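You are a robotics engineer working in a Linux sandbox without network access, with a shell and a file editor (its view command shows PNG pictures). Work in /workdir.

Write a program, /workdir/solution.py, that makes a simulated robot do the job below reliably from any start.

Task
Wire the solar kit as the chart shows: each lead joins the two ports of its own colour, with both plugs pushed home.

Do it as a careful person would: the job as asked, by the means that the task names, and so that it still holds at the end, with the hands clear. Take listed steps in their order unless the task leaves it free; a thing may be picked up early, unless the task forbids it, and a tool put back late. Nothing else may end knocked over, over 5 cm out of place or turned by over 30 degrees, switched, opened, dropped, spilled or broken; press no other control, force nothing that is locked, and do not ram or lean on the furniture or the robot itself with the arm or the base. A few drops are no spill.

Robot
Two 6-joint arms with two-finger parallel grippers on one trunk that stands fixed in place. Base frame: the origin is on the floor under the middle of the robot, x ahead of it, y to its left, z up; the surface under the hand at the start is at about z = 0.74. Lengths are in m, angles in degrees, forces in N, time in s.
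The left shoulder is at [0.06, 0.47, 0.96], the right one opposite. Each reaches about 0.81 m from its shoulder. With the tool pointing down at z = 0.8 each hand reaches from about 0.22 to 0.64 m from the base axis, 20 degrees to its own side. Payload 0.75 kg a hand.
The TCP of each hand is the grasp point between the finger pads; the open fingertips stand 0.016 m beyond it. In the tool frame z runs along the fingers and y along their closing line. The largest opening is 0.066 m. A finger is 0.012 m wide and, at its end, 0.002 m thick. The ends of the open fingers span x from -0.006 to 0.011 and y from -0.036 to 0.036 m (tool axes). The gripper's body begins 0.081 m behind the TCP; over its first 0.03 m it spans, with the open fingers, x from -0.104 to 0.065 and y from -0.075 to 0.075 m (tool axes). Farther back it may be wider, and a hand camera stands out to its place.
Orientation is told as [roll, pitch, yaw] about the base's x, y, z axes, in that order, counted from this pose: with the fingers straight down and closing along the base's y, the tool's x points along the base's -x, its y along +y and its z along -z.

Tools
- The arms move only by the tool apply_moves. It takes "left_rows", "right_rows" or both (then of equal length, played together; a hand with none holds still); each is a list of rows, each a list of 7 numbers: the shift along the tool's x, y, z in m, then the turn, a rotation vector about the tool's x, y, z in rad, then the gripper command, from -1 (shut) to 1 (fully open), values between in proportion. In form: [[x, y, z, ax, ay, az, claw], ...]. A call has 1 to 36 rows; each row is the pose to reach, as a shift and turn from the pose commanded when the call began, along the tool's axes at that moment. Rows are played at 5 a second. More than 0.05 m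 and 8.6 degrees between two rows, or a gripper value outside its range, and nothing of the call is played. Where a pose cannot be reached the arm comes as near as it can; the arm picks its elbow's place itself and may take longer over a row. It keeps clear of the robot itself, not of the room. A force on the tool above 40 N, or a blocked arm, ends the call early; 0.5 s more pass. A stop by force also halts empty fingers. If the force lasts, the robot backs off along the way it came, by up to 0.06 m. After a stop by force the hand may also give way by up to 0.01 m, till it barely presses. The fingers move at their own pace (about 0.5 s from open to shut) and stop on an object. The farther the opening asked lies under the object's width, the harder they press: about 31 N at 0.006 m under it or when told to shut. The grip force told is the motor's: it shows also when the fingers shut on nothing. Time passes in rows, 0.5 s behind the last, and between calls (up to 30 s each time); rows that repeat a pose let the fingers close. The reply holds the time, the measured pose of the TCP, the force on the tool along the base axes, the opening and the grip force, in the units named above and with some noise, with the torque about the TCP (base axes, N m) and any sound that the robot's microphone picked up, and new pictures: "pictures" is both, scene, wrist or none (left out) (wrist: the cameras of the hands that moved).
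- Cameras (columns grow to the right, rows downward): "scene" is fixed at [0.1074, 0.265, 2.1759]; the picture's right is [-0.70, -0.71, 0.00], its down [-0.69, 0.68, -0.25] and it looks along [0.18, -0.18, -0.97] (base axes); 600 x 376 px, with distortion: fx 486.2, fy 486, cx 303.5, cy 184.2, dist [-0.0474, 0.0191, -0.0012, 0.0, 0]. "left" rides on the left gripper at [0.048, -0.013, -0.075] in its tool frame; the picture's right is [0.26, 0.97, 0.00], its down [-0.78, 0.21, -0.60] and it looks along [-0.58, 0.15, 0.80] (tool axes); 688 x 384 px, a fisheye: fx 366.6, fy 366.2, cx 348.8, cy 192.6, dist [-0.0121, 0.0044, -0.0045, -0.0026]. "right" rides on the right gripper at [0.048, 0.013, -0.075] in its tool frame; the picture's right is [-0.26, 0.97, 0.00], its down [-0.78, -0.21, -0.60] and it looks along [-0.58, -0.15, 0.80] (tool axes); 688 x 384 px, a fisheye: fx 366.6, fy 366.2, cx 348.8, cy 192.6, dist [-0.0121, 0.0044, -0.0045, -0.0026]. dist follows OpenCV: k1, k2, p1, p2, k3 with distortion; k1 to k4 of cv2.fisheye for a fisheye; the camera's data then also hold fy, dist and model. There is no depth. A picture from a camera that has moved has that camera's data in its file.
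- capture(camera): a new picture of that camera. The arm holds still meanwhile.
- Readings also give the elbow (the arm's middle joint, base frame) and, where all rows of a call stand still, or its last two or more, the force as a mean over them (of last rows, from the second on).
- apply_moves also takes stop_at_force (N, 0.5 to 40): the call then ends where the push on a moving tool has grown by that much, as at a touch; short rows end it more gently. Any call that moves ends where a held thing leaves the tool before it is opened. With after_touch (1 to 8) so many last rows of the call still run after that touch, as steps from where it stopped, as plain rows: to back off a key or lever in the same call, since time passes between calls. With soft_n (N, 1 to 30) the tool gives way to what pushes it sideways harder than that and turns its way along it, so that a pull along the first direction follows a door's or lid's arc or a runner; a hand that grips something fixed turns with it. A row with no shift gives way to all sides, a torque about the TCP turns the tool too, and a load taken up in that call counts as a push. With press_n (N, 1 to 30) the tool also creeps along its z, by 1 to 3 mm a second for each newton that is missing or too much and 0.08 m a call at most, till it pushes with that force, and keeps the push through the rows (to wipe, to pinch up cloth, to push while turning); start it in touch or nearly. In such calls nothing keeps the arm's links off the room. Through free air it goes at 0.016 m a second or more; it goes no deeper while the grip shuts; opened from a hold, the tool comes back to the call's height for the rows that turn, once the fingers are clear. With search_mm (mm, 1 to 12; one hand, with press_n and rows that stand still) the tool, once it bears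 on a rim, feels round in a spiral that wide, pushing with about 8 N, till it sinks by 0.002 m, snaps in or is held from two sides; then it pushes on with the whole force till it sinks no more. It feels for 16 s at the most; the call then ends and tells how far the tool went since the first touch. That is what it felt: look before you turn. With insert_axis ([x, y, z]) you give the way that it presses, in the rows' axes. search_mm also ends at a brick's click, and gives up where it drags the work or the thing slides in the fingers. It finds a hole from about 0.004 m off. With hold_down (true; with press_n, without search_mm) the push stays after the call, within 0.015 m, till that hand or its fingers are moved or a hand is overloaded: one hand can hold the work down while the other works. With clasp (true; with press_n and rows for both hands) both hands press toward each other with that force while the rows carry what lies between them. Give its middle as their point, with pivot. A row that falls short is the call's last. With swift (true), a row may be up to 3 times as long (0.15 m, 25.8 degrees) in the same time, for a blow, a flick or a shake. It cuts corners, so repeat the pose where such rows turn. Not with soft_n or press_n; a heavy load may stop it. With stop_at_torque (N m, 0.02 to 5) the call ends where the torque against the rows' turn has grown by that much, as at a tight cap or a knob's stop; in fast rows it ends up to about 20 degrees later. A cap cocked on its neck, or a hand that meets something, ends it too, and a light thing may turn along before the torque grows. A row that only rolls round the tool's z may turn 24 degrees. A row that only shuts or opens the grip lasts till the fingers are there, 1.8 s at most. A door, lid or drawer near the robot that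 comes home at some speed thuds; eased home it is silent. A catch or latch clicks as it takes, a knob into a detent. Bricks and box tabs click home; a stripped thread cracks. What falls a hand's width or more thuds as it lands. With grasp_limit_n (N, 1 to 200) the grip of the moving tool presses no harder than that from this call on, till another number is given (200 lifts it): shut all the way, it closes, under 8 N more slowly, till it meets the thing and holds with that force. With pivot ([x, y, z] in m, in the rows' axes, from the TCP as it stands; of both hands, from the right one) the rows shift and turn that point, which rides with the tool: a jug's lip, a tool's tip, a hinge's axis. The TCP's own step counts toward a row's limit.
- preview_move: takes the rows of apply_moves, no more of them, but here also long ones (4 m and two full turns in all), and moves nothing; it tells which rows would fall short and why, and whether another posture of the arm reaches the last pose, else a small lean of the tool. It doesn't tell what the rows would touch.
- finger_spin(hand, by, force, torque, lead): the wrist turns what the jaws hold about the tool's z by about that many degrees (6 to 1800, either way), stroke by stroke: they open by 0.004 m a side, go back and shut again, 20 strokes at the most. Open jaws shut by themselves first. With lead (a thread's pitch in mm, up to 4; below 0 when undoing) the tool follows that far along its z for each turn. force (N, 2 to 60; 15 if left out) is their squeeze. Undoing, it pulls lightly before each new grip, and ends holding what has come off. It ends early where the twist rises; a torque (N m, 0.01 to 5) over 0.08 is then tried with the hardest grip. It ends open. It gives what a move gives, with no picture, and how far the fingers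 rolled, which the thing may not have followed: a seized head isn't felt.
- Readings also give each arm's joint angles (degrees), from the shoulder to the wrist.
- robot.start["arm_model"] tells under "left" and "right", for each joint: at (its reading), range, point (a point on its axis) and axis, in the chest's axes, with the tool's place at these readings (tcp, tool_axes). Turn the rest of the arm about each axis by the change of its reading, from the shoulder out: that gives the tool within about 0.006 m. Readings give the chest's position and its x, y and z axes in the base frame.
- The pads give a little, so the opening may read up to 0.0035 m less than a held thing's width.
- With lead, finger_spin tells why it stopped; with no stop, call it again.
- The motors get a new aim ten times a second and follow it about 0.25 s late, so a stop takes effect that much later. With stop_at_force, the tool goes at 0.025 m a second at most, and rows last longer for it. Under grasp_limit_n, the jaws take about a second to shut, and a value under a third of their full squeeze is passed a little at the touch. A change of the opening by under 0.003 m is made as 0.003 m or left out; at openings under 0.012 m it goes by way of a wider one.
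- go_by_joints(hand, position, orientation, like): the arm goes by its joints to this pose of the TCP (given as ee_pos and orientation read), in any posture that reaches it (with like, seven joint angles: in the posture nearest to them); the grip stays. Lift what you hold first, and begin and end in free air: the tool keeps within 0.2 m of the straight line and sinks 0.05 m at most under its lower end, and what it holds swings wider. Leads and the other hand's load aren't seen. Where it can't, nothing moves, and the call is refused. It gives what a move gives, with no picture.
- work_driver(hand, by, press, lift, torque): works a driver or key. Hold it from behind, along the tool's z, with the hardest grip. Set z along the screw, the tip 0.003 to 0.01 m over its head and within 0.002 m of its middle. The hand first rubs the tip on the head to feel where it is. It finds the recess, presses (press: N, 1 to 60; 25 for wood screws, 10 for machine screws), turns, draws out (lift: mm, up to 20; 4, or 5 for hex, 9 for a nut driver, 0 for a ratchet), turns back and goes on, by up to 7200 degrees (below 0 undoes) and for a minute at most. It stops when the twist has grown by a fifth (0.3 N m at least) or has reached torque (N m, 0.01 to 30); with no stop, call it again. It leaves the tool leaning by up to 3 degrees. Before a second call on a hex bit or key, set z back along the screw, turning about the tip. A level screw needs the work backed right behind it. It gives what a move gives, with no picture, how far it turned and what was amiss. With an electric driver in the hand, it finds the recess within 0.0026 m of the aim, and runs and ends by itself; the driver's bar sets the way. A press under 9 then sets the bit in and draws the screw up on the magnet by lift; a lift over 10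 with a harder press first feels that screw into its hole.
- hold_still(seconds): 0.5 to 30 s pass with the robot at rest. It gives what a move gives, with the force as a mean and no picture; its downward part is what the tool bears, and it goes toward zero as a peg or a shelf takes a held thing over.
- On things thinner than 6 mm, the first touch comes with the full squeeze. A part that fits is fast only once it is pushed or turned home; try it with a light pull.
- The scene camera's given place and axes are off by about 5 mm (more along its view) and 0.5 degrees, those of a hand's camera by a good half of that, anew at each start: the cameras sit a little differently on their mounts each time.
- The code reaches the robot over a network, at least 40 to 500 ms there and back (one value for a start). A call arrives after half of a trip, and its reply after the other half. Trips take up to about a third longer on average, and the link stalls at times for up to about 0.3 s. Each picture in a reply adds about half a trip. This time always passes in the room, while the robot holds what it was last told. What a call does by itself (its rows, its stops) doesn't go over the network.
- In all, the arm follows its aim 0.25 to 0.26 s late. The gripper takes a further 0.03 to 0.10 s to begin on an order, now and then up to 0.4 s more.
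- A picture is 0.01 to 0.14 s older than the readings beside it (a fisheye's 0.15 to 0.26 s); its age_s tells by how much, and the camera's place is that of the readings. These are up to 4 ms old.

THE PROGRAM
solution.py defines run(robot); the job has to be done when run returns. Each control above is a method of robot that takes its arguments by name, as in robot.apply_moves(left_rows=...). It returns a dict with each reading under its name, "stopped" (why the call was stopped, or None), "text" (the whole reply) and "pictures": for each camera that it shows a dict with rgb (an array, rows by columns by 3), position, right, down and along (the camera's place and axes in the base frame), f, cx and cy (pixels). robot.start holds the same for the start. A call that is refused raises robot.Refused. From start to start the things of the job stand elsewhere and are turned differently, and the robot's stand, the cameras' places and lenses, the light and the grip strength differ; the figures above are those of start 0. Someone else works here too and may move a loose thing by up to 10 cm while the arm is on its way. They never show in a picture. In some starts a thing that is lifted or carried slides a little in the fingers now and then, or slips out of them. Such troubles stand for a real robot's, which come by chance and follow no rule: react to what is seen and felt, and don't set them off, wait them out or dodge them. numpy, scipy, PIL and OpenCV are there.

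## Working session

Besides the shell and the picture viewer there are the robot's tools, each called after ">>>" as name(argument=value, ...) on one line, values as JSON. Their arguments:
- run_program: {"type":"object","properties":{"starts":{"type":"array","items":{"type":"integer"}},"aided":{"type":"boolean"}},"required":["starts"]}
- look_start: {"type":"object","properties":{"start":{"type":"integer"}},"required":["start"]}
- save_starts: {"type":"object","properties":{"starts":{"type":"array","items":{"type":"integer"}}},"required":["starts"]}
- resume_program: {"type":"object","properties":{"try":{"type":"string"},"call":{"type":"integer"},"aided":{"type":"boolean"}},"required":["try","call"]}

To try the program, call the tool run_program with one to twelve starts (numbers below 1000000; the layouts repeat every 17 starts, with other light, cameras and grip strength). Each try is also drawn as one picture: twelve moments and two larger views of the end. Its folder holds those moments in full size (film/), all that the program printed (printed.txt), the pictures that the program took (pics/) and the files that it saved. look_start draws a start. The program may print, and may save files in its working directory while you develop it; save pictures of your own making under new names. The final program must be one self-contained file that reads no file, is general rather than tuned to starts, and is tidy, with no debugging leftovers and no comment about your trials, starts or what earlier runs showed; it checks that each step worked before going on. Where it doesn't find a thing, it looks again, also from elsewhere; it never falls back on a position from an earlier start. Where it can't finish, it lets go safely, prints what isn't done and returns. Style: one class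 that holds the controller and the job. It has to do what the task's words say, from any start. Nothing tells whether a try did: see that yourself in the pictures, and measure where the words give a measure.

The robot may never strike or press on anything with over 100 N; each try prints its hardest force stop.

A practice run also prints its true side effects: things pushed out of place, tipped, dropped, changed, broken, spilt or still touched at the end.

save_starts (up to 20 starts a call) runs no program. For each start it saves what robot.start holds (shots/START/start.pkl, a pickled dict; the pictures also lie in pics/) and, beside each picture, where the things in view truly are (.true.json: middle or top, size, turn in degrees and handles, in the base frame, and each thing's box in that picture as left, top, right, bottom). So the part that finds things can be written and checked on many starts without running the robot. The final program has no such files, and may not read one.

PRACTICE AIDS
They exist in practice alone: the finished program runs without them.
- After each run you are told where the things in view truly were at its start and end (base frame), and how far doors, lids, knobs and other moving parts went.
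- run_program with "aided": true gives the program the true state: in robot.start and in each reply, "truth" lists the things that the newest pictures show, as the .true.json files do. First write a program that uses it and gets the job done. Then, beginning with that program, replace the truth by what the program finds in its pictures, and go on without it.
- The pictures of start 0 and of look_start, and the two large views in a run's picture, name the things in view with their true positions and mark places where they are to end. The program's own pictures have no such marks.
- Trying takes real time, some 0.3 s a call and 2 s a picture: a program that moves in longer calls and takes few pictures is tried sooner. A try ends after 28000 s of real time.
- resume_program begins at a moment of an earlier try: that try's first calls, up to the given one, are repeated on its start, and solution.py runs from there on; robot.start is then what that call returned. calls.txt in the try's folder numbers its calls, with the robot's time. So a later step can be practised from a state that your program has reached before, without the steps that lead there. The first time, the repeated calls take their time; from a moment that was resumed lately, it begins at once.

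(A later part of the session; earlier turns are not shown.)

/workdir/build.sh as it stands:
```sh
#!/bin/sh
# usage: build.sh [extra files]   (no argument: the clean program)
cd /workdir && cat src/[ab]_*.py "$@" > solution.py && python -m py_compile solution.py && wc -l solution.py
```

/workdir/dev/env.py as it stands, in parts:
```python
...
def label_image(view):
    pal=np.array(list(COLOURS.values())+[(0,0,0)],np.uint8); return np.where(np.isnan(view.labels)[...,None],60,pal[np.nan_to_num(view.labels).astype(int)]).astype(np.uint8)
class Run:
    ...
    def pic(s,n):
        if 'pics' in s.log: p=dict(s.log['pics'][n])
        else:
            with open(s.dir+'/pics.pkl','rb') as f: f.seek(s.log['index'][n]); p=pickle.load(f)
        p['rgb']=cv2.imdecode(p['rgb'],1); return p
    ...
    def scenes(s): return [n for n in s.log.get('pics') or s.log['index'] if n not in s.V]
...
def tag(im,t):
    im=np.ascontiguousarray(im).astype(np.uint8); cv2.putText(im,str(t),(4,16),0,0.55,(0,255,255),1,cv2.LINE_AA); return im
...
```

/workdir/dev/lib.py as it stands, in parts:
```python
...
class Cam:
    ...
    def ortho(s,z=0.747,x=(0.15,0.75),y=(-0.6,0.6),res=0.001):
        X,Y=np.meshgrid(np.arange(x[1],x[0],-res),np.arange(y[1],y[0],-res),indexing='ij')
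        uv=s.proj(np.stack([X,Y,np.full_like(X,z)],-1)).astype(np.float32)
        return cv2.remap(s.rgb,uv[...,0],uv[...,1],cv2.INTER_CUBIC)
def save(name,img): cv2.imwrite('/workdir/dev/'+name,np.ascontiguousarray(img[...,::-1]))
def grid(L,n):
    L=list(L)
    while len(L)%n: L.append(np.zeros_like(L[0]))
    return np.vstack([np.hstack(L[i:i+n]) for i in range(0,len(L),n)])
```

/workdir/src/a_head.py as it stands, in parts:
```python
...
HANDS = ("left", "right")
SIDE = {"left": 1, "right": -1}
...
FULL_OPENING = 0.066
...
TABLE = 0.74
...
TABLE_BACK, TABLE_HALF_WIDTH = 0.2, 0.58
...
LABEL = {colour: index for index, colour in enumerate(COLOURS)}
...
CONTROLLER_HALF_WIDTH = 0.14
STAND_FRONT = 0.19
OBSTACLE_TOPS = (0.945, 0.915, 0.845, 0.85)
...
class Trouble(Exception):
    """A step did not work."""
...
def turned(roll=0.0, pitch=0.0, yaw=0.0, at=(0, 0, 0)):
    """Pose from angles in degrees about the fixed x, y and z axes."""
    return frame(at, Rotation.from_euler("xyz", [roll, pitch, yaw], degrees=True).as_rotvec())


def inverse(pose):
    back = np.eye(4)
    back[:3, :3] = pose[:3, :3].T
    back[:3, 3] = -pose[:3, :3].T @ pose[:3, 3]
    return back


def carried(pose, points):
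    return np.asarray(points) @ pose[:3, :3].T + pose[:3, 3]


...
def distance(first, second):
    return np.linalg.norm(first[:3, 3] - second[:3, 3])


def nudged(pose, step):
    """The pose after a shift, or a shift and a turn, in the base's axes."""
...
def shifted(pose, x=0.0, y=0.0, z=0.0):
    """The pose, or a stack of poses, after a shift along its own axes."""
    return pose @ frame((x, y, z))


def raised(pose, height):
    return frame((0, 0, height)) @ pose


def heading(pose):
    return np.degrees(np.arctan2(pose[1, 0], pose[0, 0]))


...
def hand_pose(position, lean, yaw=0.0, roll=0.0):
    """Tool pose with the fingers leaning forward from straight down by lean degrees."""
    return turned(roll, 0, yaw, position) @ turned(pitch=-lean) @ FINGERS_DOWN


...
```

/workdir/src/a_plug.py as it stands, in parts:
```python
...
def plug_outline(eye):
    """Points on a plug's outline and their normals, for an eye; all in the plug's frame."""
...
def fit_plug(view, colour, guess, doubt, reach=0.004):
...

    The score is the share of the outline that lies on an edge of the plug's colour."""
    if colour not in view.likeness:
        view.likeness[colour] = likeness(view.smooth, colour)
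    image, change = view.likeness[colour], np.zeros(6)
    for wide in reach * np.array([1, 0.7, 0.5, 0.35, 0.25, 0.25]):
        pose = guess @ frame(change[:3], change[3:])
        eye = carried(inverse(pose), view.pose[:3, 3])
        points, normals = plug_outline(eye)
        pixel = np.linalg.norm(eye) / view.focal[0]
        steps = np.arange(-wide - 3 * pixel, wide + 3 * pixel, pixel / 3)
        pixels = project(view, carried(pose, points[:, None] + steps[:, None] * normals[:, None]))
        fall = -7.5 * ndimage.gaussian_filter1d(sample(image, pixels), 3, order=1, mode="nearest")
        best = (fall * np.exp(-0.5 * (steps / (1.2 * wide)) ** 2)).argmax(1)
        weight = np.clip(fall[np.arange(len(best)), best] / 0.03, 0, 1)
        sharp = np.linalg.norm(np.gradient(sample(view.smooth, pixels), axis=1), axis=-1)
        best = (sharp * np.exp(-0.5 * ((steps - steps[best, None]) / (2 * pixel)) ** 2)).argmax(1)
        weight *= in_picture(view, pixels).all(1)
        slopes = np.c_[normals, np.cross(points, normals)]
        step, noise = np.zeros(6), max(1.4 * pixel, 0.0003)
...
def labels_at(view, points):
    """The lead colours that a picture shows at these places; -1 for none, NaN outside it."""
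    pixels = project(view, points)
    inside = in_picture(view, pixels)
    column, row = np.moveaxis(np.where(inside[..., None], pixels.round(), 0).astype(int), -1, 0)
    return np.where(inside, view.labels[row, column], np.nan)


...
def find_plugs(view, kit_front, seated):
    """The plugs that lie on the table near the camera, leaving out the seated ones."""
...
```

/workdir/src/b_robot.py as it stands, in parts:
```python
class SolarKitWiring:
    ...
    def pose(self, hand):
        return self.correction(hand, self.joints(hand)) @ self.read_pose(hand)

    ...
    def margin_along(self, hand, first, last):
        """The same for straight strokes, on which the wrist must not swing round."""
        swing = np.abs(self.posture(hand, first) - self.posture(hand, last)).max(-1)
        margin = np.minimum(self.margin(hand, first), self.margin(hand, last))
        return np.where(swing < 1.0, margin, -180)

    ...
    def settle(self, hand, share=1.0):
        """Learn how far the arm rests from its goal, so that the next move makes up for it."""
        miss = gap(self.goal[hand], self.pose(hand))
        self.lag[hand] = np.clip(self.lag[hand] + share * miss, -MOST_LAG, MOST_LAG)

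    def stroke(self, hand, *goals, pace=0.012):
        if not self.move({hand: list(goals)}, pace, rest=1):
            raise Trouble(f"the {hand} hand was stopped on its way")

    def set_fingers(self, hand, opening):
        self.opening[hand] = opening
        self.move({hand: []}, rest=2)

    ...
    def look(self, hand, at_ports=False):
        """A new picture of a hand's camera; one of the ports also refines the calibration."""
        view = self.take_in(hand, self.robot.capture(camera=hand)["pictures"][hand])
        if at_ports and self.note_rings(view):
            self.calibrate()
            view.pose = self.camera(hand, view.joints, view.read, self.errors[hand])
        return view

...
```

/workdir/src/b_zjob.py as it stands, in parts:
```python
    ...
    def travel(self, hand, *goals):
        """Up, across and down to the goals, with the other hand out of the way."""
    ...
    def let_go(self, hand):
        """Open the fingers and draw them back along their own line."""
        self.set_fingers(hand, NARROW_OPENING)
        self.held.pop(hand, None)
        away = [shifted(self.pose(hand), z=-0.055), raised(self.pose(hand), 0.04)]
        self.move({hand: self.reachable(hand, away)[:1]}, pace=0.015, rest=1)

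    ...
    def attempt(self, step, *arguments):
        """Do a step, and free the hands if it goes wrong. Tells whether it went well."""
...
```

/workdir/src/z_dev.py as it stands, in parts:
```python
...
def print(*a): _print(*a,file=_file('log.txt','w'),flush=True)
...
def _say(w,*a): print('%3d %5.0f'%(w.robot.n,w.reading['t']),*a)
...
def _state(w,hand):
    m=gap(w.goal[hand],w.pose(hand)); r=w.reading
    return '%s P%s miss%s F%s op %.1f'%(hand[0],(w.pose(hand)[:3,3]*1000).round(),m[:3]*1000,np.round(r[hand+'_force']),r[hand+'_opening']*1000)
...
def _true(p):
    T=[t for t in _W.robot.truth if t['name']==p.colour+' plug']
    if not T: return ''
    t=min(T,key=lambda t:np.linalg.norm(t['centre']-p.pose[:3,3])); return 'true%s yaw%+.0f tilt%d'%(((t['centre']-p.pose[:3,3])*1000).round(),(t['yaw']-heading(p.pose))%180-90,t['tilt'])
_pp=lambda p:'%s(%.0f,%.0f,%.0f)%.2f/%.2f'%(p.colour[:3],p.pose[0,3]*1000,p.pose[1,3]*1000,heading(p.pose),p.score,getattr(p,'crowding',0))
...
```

View /workdir/dev/o.png

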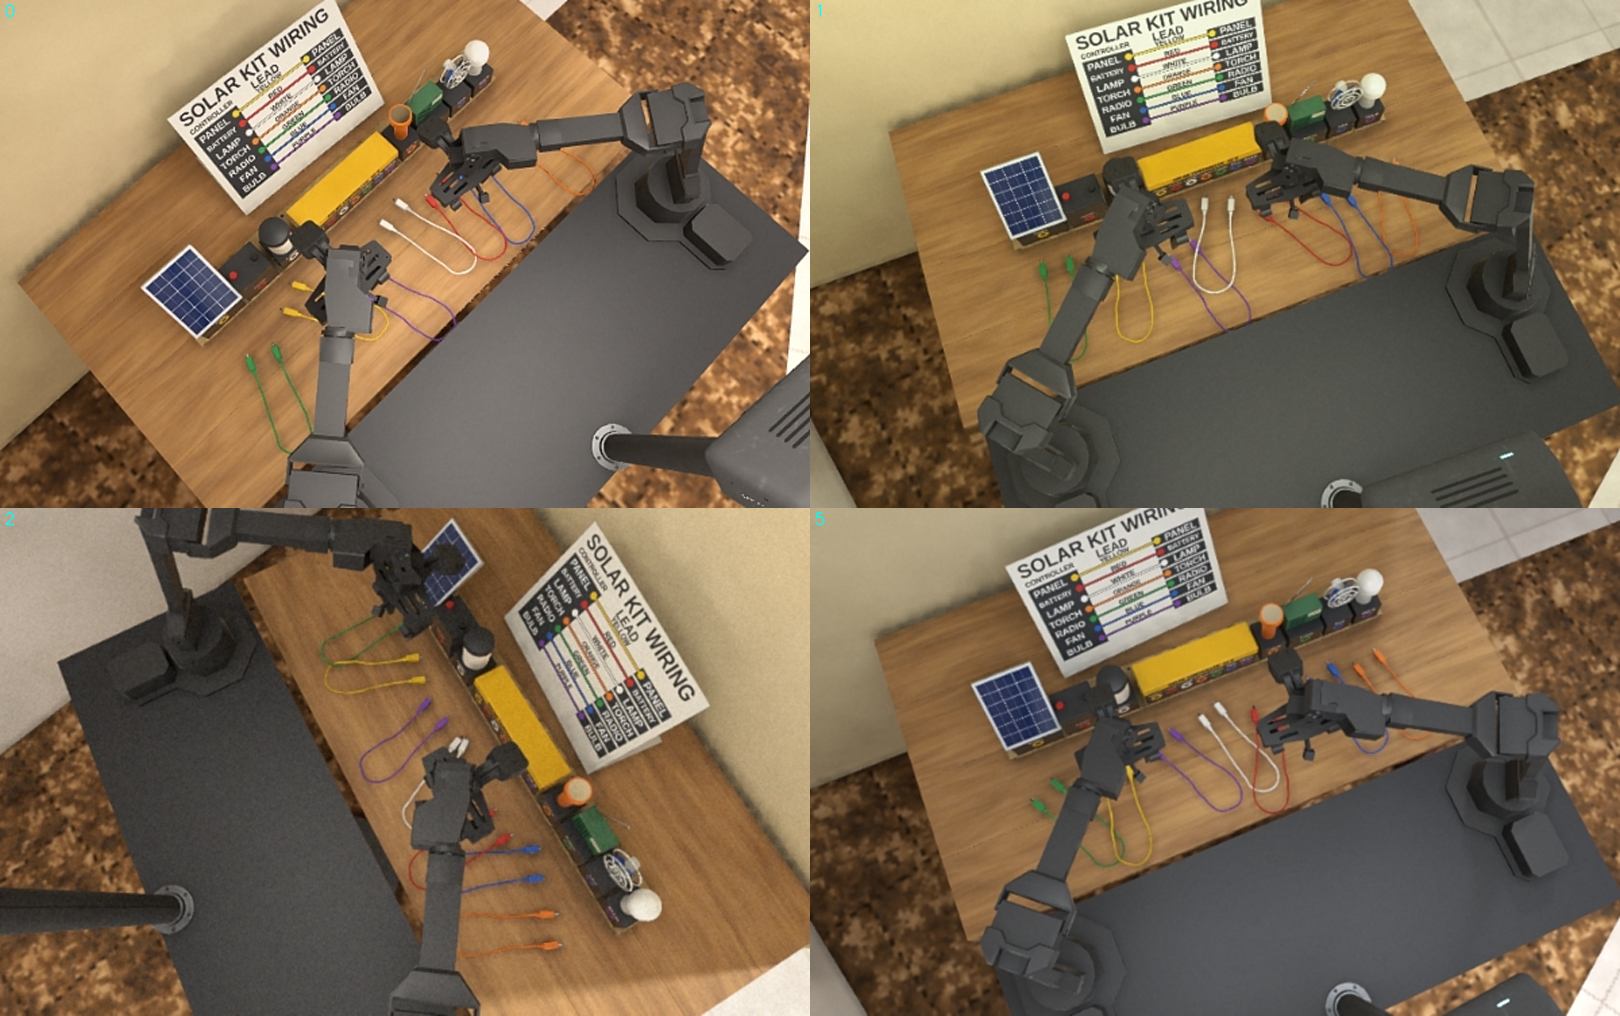

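```bash
cd /workdir && cp src/b_zjob.py dev/b_zjob_v4.py && cp src/a_plug.py dev/a_plug_v4.py && cp src/b_robot.py dev/b_robot_v4.py && cp src/a_head.py dev/a_head_v4.py
sed -i 's/^STAND_FRONT = 0.19/STAND_FRONT = 0.18/; s/^OBSTACLE_TOPS = .*/OBSTACLE_TOPS = (0.945, 0.915, 0.845, 0.915)/; s/^TABLE_BACK, TABLE_HALF_WIDTH = .*/TABLE_BACK, TABLE_HALF_WIDTH = 0.2, 0.65/' src/a_head.py
python - <<'E'
import re
s=open('/workdir/src/a_plug.py').read()
s=s.replace("""        points, normals = plug_outline(eye)
        pixel""","""        points, normals = plug_outline(eye)
        if len(points) < 10:
            return Record(colour=colour, pose=guess, score=0.0)
        pixel""")
open('/workdir/src/a_plug.py','w').write(s)
E
cat > dev/x5.py <<'E'

CORD_LYING = TABLE + 0.003
def find_cord(view, colour):
    eye = view.pose[:3, 3]
    places = np.stack(np.meshgrid(np.arange(TABLE_BACK, 0.5, 0.0015),
                                  np.arange(-0.3, 0.3, 0.0015) + eye[1], [CORD_LYING]), -1)[:, :, 0]
    own = labels_at(view, places) == LABEL[colour]
    own &= np.linalg.norm(places - eye, axis=-1) < 1.7 * (eye[2] - TABLE)
    depth = ndimage.gaussian_filter(1.0 * own, 1.5)
    middles = places[own & (depth > 0.4)]
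    middles = middles[::1 + len(middles) // 1500]
    turns = np.array([turned(yaw=yaw) for yaw in range(0, 180, 10)])
    def shown(probes):
        return labels_at(view, middles[:, None, None] + np.array([carried(t, probes) for t in turns]))
    along = (shown(list(product(np.arange(-0.012, 0.0121, 0.003), (-0.001, 0.001), [0]))) == LABEL[colour]).mean(-1)
    beside = (~(shown(list(product(np.arange(-0.012, 0.0121, 0.003), np.r_[-15:-5:2, 7:16:2] / 1000, [0]))) < 0)).mean(-1)
    score = along - beside
    out = []
    best = score.max(1)
    for i in np.argsort(-best):
        k = score[i].argmax()
        if best[i] > 0.4 and all(np.linalg.norm(middles[i] - o.pose[:3, 3]) > 0.008 for o in out):
            out.append(Record(pose=nudged(turns[k], middles[i]), score=along[i, k], crowding=beside[i, k]))
    return out

def cord_hold(lean, turn, tilt):
    hold = turned(tilt, 0, turn) @ hand_pose((0, 0, 0), lean)
    tips = np.array([(x, 0, 0.016) for x in (-0.006, 0.011)]) @ hold[:3, :3].T
    low = tips[tips[:, 2].argmin()] if abs(lean) > 5 else tips.mean(0)
    hold[:3, 3] = -low - (0, 0, CORD_LYING - TABLE)
    return hold

def side_scan(w, y):
    hand = 'left' if y > 0 else 'right'
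    w.opening[hand] = FULL_OPENING
    w.travel(hand, hand_pose((0.35, y + SIDE[hand] * 0.07, 0.93), 0, -SIDE[hand] * 90))
    return w.look(hand)

def carry(w, colour, y, lane, yaw, hands=HANDS):
    view = side_scan(w, y)
    plugs = [p for p in find_plugs(view, w.face[0, 3], []) if p.colour == colour]
    print('plugs', [_pp(p) for p in plugs])
    plugs = plugs or [p for p in w.loose if p.colour == colour]
    cord = find_cord(view, colour)
    poses = np.array([c.pose for c in cord])
    ends = np.array([p.pose[:3, 3] for p in plugs])
    leg = np.linalg.norm(poses[:, None, :3, 3] - ends, axis=-1).min(1)
    apex = poses[leg.argmax()]
    toward = ends.mean(0) - apex[:3, 3]
    course = np.degrees(np.arctan2(toward[1], toward[0]))
    off = np.linalg.norm(poses[:, :3, 3] - apex[:3, 3], axis=1)
    print('cord', len(cord), 'apex', apex[:3, 3] * 1000, 'leg', leg.max() * 1000, 'course', course)
    base = -300 * off - 60 * np.array([c.crowding for c in cord])
    best = None
    for hand, lean, turn, twist, tilt in product(hands, (-20, 0, 15, 30, 45), (0, 180), (0, -20, 20), (0, -15, 15)):
        hold = cord_hold(lean, turn + twist, tilt)
        grasp = poses @ hold
        rel = inverse(turned(yaw=course, at=apex[:3, 3])) @ grasp
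        end = turned(yaw=yaw, at=(0.28, lane, CORD_LYING)) @ rel
        margin = np.minimum(w.margin_along(hand, shifted(grasp, z=-0.05), grasp), w.margin_along(hand, raised(end, 0.05), end))
        worth = base + np.where(margin > 2, np.minimum(margin, 10), -np.inf) - abs(lean) / 10 - abs(twist) / 8 - abs(tilt) / 4
        i = worth.argmax()
        if best is None or worth[i] > best[0]:
            best = worth[i], hand, hold, cord[i], end[i], (lean, turn, twist, tilt, off[i] * 1000)
    worth, hand, hold, c, end, how = best
    _say(w, 'CARRY', colour, hand, worth, how, c.pose[:3, 3] * 1000, heading(c.pose), c.crowding)
    w.opening[hand] = 0.02
    w.travel(hand, shifted(c.pose @ hold, z=-0.05)); w.settle(hand)
    near = min(find_cord(w.look(hand), colour), key=lambda o: distance(o.pose, c.pose))
    d = (inverse(c.pose) @ near.pose)[:3, 3]
    print('refine', d * 1000, heading(near.pose))
    grasp = shifted(c.pose, y=d[1]) @ hold
    for back in (0.026, 0.010):
        w.stroke(hand, shifted(grasp, z=-back)); w.settle(hand, 0.6)
    w.stroke(hand, raised(grasp, -0.003)); _say(w, 'down', _state(w, hand), grasp[2, 3] * 1000)
    w.set_fingers(hand, 0)
    w.look(hand)
    w.lag[hand] = np.zeros(6)
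    def at(pose, dx, dz):
        for lean in range(0, 60, 5):
            p = nudged(pose, (dx, 0, dz)) @ turned(pitch=lean * (1 if 1 else 1)) if 0 else nudged(pose, np.r_[dx, 0, dz, -SIDE[hand] * np.radians(lean), 0, 0])
            if w.margin(hand, p) > 2: return p
        raise Trouble('no reach')
    w.stroke(hand, at(grasp, 0.01, 0.06), at(grasp, 0.05, 0.16), pace=0.02); _say(w, 'half', _state(w, hand)); w.robot.capture(camera='scene')
    w.stroke(hand, at(grasp, 0.08, 0.30), pace=0.02); _say(w, 'up', _state(w, hand)); w.robot.capture(camera='scene'); w.look(hand)
    ahead = np.array([np.cos(np.radians(yaw)), np.sin(np.radians(yaw)), 0])
    arc = [at(nudged(end, ahead * dx), 0, dz) for dx, dz in ((0.15, 0.30), (0.15, 0.24), (0.12, 0.20), (0.07, 0.14), (0.03, 0.07), (0.005, 0.02))]
    w.stroke(hand, arc[0], pace=0.02); w.robot.hold_still(seconds=1.0); w.robot.capture(camera='scene'); _say(w, 'over', _state(w, hand))
    w.stroke(hand, *arc[1:3], pace=0.012); w.robot.capture(camera='scene')
    w.stroke(hand, *arc[3:], pace=0.012); w.settle(hand, 0.6); w.stroke(hand, raised(end, 0.003)); _say(w, 'laid', _state(w, hand))
    w.let_go(hand); w.robot.capture(camera='scene')
    view = side_scan(w, lane + 0.1 * ahead[1])
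    print('after', [_pp(p) + _true(p) for p in find_plugs(view, w.face[0, 3], [])])
    w.robot.capture(camera='scene')

def experiment(w):
    Y = lambda c: np.mean([p.pose[1, 3] for p in w.loose if p.colour == c])
    print([_pp(p) for p in w.loose])
    for c, lane, yaw in (('purple', -0.57, 15), ('white', 0.12, 0), ('green', 0.0, 0), ('yellow', 0.40, 10)):
        w.attempt(carry, w, c, Y(c), lane, yaw)
E
./build.sh src/z_dev.py dev/x5.py; echo /workdir/runs/014_start5/ck_32.pkl > dev/resume.txt
```

```text
1509 solution.py
```

>>> resume_program(try="014_start5", call=32, aided=true)

```text
start 5: the program ran to its end; ended at 234 s after 112 calls; force stops 0; side effects: none; picture: runs/015_start5/film.png
truly, at the start (base frame, m): yellow lead middle [0.297, 0.27, 0.744]; yellow plug middle [0.425, 0.283, 0.747], turned -97.0 degrees; yellow plug middle [0.416, 0.224, 0.747], turned -98.0 degrees; red lead middle [0.284, -0.059, 0.744]; red plug middle [0.421, -0.082, 0.747], turned -106.0 degrees; red plug middle [0.38, -0.124, 0.747], turned -108.0 degrees; white lead middle [0.339, -0.029, 0.743]; white plug middle [0.452, 0.028, 0.747], turned -75.0 degrees; white plug middle [0.466, -0.016, 0.747], turned -73.0 degrees; orange lead middle [0.313, -0.403, 0.743]; orange plug middle [0.429, -0.347, 0.747], turned -78.0 degrees; orange plug middle [0.442, -0.406, 0.747], turned -78.0 degrees; green lead middle [0.316, 0.352, 0.743]; green plug middle [0.414, 0.435, 0.747], turned -63.0 degrees; green plug middle [0.441, 0.381, 0.747], turned -63.0 degrees; blue lead middle [0.326, -0.294, 0.743]
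truly, at the end (base frame, m): yellow lead middle [0.263, 0.417, 0.743]; yellow plug middle [0.36, 0.323, 0.747], turned -138.0 degrees; yellow plug middle [0.358, 0.404, 0.747], turned -72.0 degrees; red lead middle [0.302, -0.024, 0.743]; red plug middle [0.418, -0.078, 0.747], turned -129.0 degrees; red plug middle [0.383, -0.124, 0.747], turned -127.0 degrees; white lead middle [0.364, 0.109, 0.743]; white plug middle [0.461, 0.081, 0.747], turned -140.0 degrees; white plug middle [0.49, 0.054, 0.747], turned -104.0 degrees; orange lead middle [0.313, -0.403, 0.743]; orange plug middle [0.429, -0.347, 0.747], turned -78.0 degrees; orange plug middle [0.442, -0.406, 0.747], turned -78.0 degrees; green lead middle [0.36, 0.002, 0.745]; green plug middle [0.484, 0.003, 0.747], turned -103.0 degrees; green plug middle [0.478, -0.062, 0.747], turned -111.0 degrees; blue lead middle [0.326, -0.294, 0.743]
wired 0 t 234 steps 0.0
```

```bash
cd /workdir && cat runs/015_start5/log.txt | cut -c1-260; cat > dev/t.py <<'E'
exec(open('/workdir/dev/env.py').read())
R=Run(sys.argv[1]); S=R.scenes(); print(S)
a=int(sys.argv[2]); L=[tag(Cam(R.pic(n)).ortho(x=(0.15,0.58),y=(-0.68,0.62),res=0.0016),n) for n in S[a:a+12]]
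save('o.png',grid(L,2))
E
python dev/t.py 015 0
```

```text
Fri Jan  1 22:44:13 2027
['red(384,-119,-19)1.00/0.00', 'ora(449,-402,11)1.00/0.00', 'ora(435,-343,13)1.00/0.00', 'red(416,-75,-12)0.64/0.00', 'whi(454,33,16)1.00/0.00', 'blu(444,-230,14)1.00/0.00', 'blu(461,-288,4)0.82/0.00', 'yel(417,228,-8)0.91/0.00', 'gre(439,385,26)0.98/0.00', 'g
plugs ['pur(449,103,30)1.00/0.00', 'pur(427,159,30)1.00/0.00']
cord 57 apex [252.5  36.4 743. ] leg 207.53036456701815 course 27.070359701654382
 34    48 CARRY purple right 8.0 (-20, 180, 0, 0, np.float64(0.0)) [252.5  36.4 743. ] 110.0 0.0
refine [1.9 0.9 0. ] 110.0
 40    62 down r P[254.  34. 757.] miss[-2.1  1.8 -2.6] F[ -5. -14.  10.] op 19.4 757.0872027925285
 41    64      set_fingers r P[255.  36. 757.] miss[-3.4  0.6 -2.6] F[ -5. -13.  10.] op 2.1 
 43    67 half r P[300.  35. 903.] miss[ 1.7  1.5 14.4] F[ 0.  3. -7.] op 2.0
 45    69 up r P[ 330.   36. 1059.] miss[ 1.2  0.1 -1.7] F[-13. -16.  -8.] op 2.0
 50    76 over r P[ 422. -531. 1052.] miss[2.9 0.4 5.3] F[-9.  4. -6.] op 2.0
 54    87 laid r P[ 281. -567.  760.] miss[-1.2 -2.4  0.4] F[ 2. -2.  5.] op 2.1
 55    89      set_fingers r P[ 281. -568.  760.] miss[-1.3 -2.3  0.5] F[-2.  2.  1.] op 25.1 
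after ['pur(488,-538,17)0.98/0.00']
plugs ['whi(454,32,16)1.00/0.00']
cord 44 apex [257.  -53.2 743. ] leg 214.70308896295862 course 23.519930603216686
 62   102 CARRY white left 3.017514810670024 (0, 180, 0, 0, np.float64(17.102631376487086)) [267.5 -66.7 743. ] 140.0 0.0
refine [1.  1.1 0. ] 150.0
 67   112 down l P[270. -69. 756.] miss[-1.  -0.5 -3.1] F[-2.  6.  9.] op 19.8 756.0
 68   113      set_fingers l P[269. -70. 756.] miss[-0.4  0.4 -2.9] F[-0.  3.  9.] op 2.3 
 70   116 half l P[319. -68. 898.] miss[-0.5 -1.4 17.9] F[ 0. -0. -6.] op 2.3
 72   119 up l P[ 350.  -70. 1037.] miss[-1.5  1.3 19.4] F[ 5. -9. -1.] op 2.2
 77   122 over l P[ 435.  100. 1057.] miss[ 0.2  0.8 -1.3] F[-6.  6. -2.] op 2.3
 81   133 laid l P[287. 100. 761.] miss[-2.1  1.1 -2.4] F[-0.  0.  4.] op 2.3
 82   135      set_fingers l P[288. 101. 761.] miss[-2.5  0.3 -1.8] F[ 0. -1.  0.] op 25.3 
after ['whi(462,86,130)0.93/0.07true[-1. -5. -0.] yaw-0 tilt90']
plugs ['gre(412,438,27)1.00/0.00', 'gre(440,385,27)1.00/0.00']
cord 47 apex [252.5 301.6 743. ] leg 204.81744472074783 course 32.41954965991061
 89   143 CARRY green left -7.333333333333332 (0, 180, 0, 0, np.float64(0.0)) [252.5 301.6 743. ] 160.0 0.28888888888888886
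refine [3.2 0.1 0. ] 150.0
 94   154 down l P[256. 300. 756.] miss[-1.3  1.1 -2.8] F[-1.  1. 18.] op 20.0 756.0
 95   155      set_fingers l P[254. 296. 756.] miss[ 0.6  4.4 -2.7] F[-4.  1. 16.] op 2.4 
 97   158 half l P[302. 301. 911.] miss[2.6 0.  5.1] F[ 1. -1. -8.] op 2.4
 99   161 up l P[ 334.  301. 1052.] miss[ 1.2 -0.3  3.6] F[-4.  1. -6.] op 2.4
104   166 over l P[ 432.   -1. 1056.] miss[-0.6 -0.8 -0. ] F[-15.  15.  -9.] op 2.4
108   177 laid l P[283.  -4. 761.] miss[-1.7  1.5 -1.7] F[ 1. -1.  4.] op 2.4
109   178      set_fingers l P[283.  -3. 761.] miss[-1.5  1.4 -1.5] F[ 1. -4. -0.] op 25.4 
after ['red(420,-73,-38)1.00/0.00true[-2. -5.  0.] yaw-1 tilt90', 'whi(461,87,129)0.78/0.24true[-0. -6.  0.] yaw+1 tilt90', 'gre(480,-56,-20)1.00/0.00true[-2. -6.  0.] yaw-1 tilt90']
plugs ['yel(387,253,-39)0.97/0.41', 'yel(394,272,-50)0.98/0.25']
cord 20 apex [327.5 296.7 743. ] leg 71.45468855170337 course -28.651398854653653
118   196 CARRY yellow left 6.042738313986279 (0, 180, 0, 0, np.float64(8.746427842267957)) [335.  292.2 743. ] 140.0 0.022222222222222223
refine [-0.9  1.1  0. ] 150.0
123   205 down l P[336. 291. 756.] miss[ 0.5 -0.9 -2.8] F[-7.  6. 17.] op 19.5 756.0
124   207      set_fingers l P[332. 286. 756.] miss[ 4.2  4.3 -2.6] F[-5.  1. 21.] op 2.1 
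126   210 half l P[384. 290. 909.] miss[ 2.6 -0.   7.4] F[ 1. -1. -8.] op 2.0
128   212 up l P[ 414.  290. 1056.] miss[1.9 0.2 0.2] F[-10.   5.  -5.] op 2.0
133   215 over l P[ 441.  426. 1051.] miss[-1.8  0.7  5.2] F[ 7. -1. -0.] op 2.0
137   226 laid l P[293. 399. 760.] miss[-1.5  2.  -1.1] F[1. 0. 6.] op 2.0
138   228      set_fingers l P[293. 399. 760.] miss[-1.5  1.9 -1.1] F[-1.  1.  0.] op 25.0 
after ['yel(359,325,-48)0.95/0.00true[ 1. -2.  0.] yaw+0 tilt90', 'yel(357,406,20)0.99/0.00true[ 1. -2.  0.] yaw-2 tilt88']
143   234 CAL 50 [537.    0.  781.9] 0.60 yel390/4 red282/5 whi190/2 yel113/4 red77/3 whi41/4 ora5/2 gre-31/3 blu-67/4 pur-103/4 ora-170/2 gre-250/3 blu-332/6 pur-406/4
Fri Jan  1 22:48:21 2027 cpu 14 wired 0
[44, 46, 50, 52, 57, 60, 71, 73, 77, 79, 84, 87, 98, 100, 104, 106, 111, 115, 127, 129, 133, 135, 140, 143, 144]
```

View /workdir/dev/o.png

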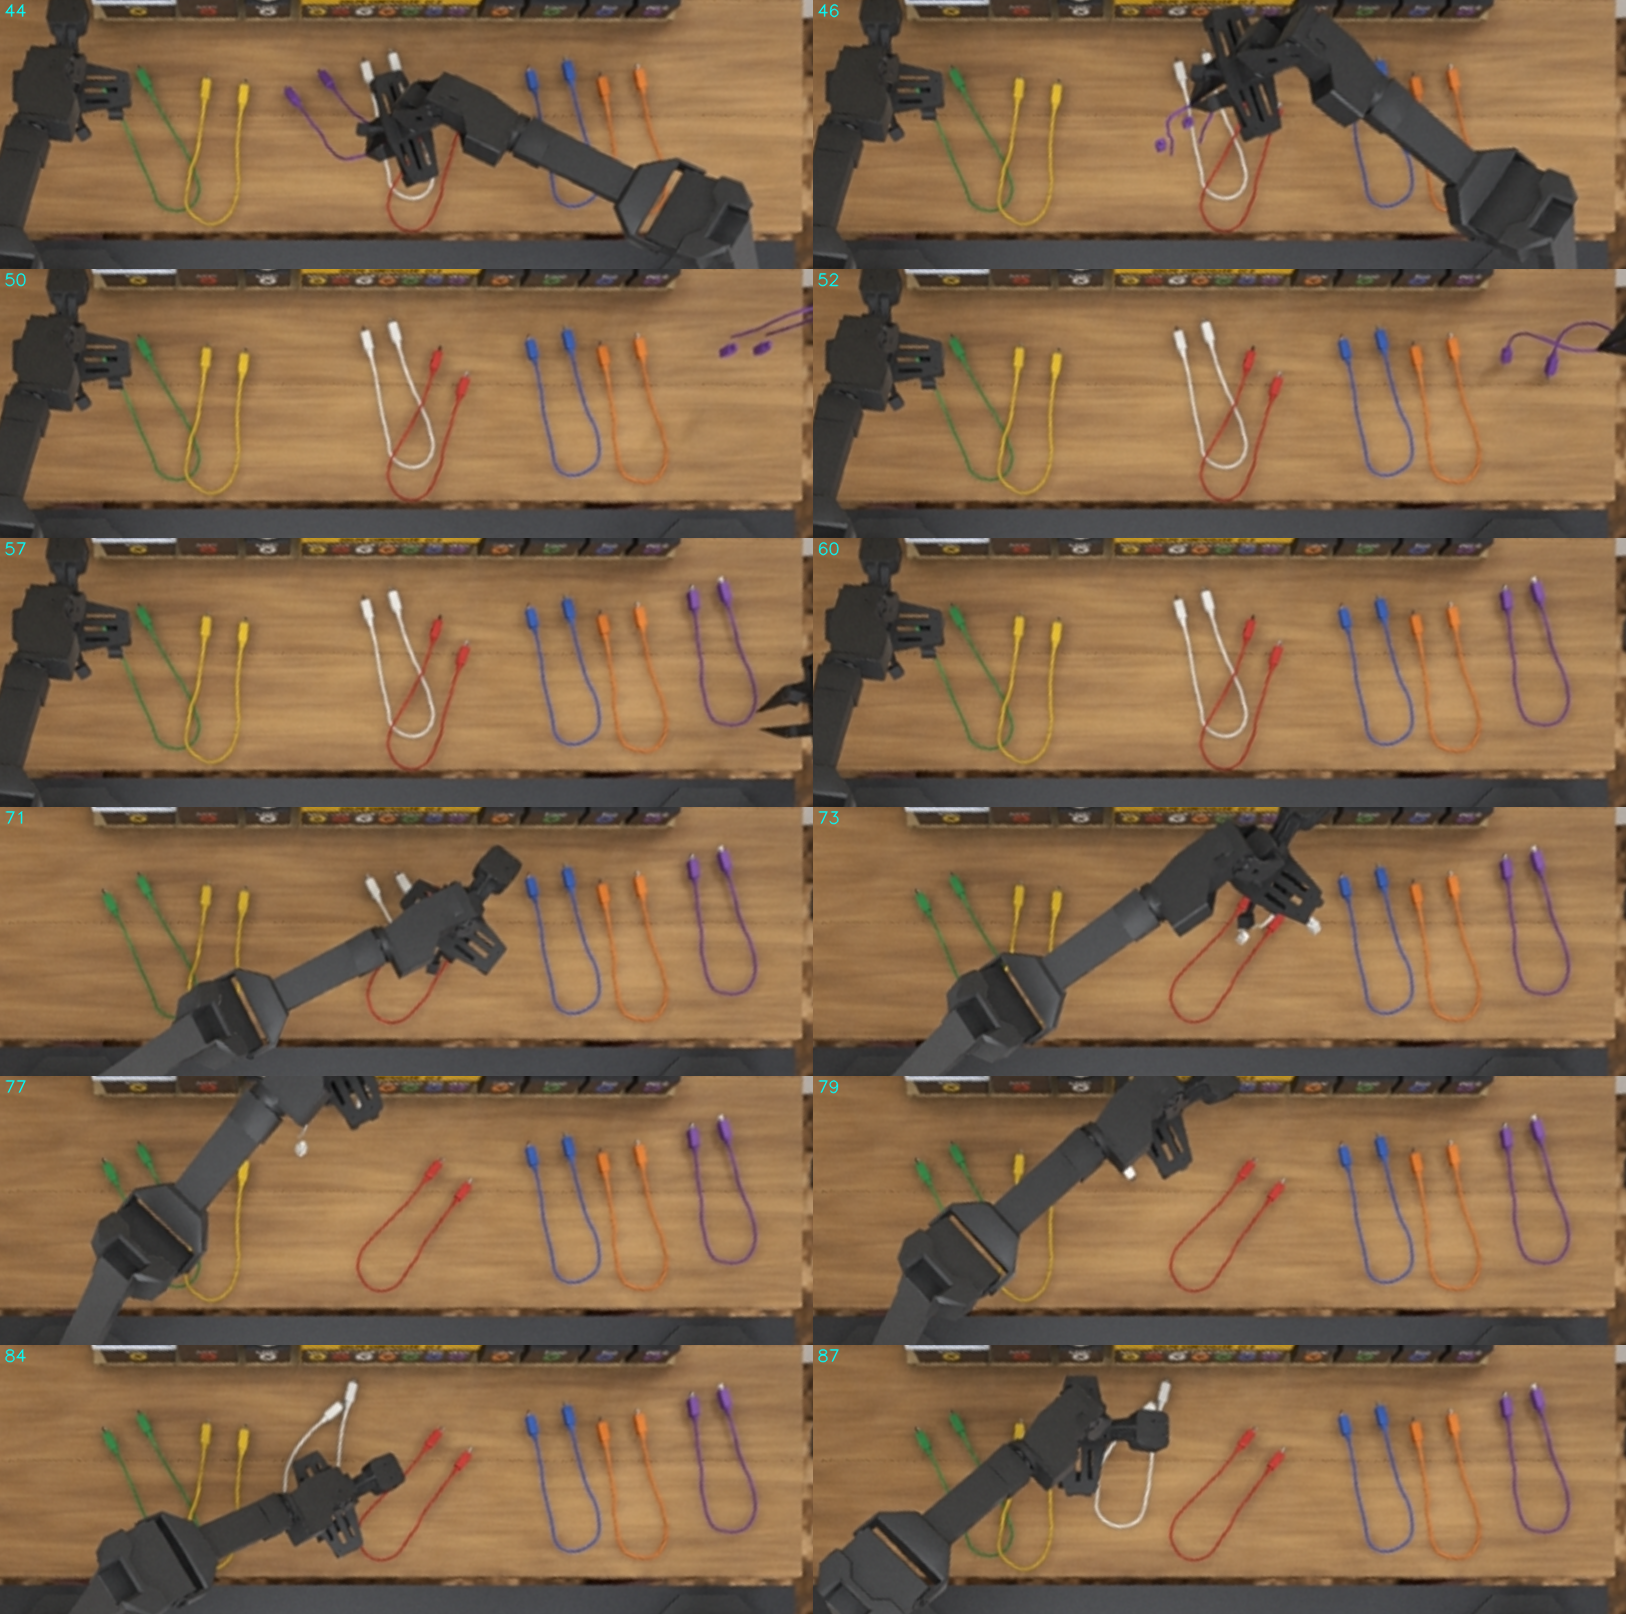

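```bash
cd /workdir && cp dev/t.py dev/seq.py && python dev/seq.py 015 12; cp dev/o.png dev/o2.png; cat > dev/t.py <<'E'
exec(open('/workdir/dev/env.py').read())
R=Run('015'); ns=sorted(R.V); print([(n,R.V[n]['caller']) for n in ns])
L=[]
for n in ns[:4]+ns[15:17]:
    v=R.view(n); L+=[tag(v.rgb,n),label_image(v)]
save('o.png',cv2.resize(grid(L,4),None,fx=0.65,fy=0.65,interpolation=cv2.INTER_AREA))
E
python dev/t.py
```

```text
[44, 46, 50, 52, 57, 60, 71, 73, 77, 79, 84, 87, 98, 100, 104, 106, 111, 115, 127, 129, 133, 135, 140, 143, 144]
[(34, 'side_scan'), (37, 'carry'), (42, 'carry'), (47, 'carry'), (59, 'side_scan'), (62, 'side_scan'), (64, 'carry'), (69, 'carry'), (74, 'carry'), (86, 'side_scan'), (89, 'side_scan'), (91, 'carry'), (96, 'carry'), (101, 'carry'), (114, 'side_scan'), (118, 'side_scan'), (120, 'carry'), (125, 'carry'), (130, 'carry'), (142, 'side_scan')]
```

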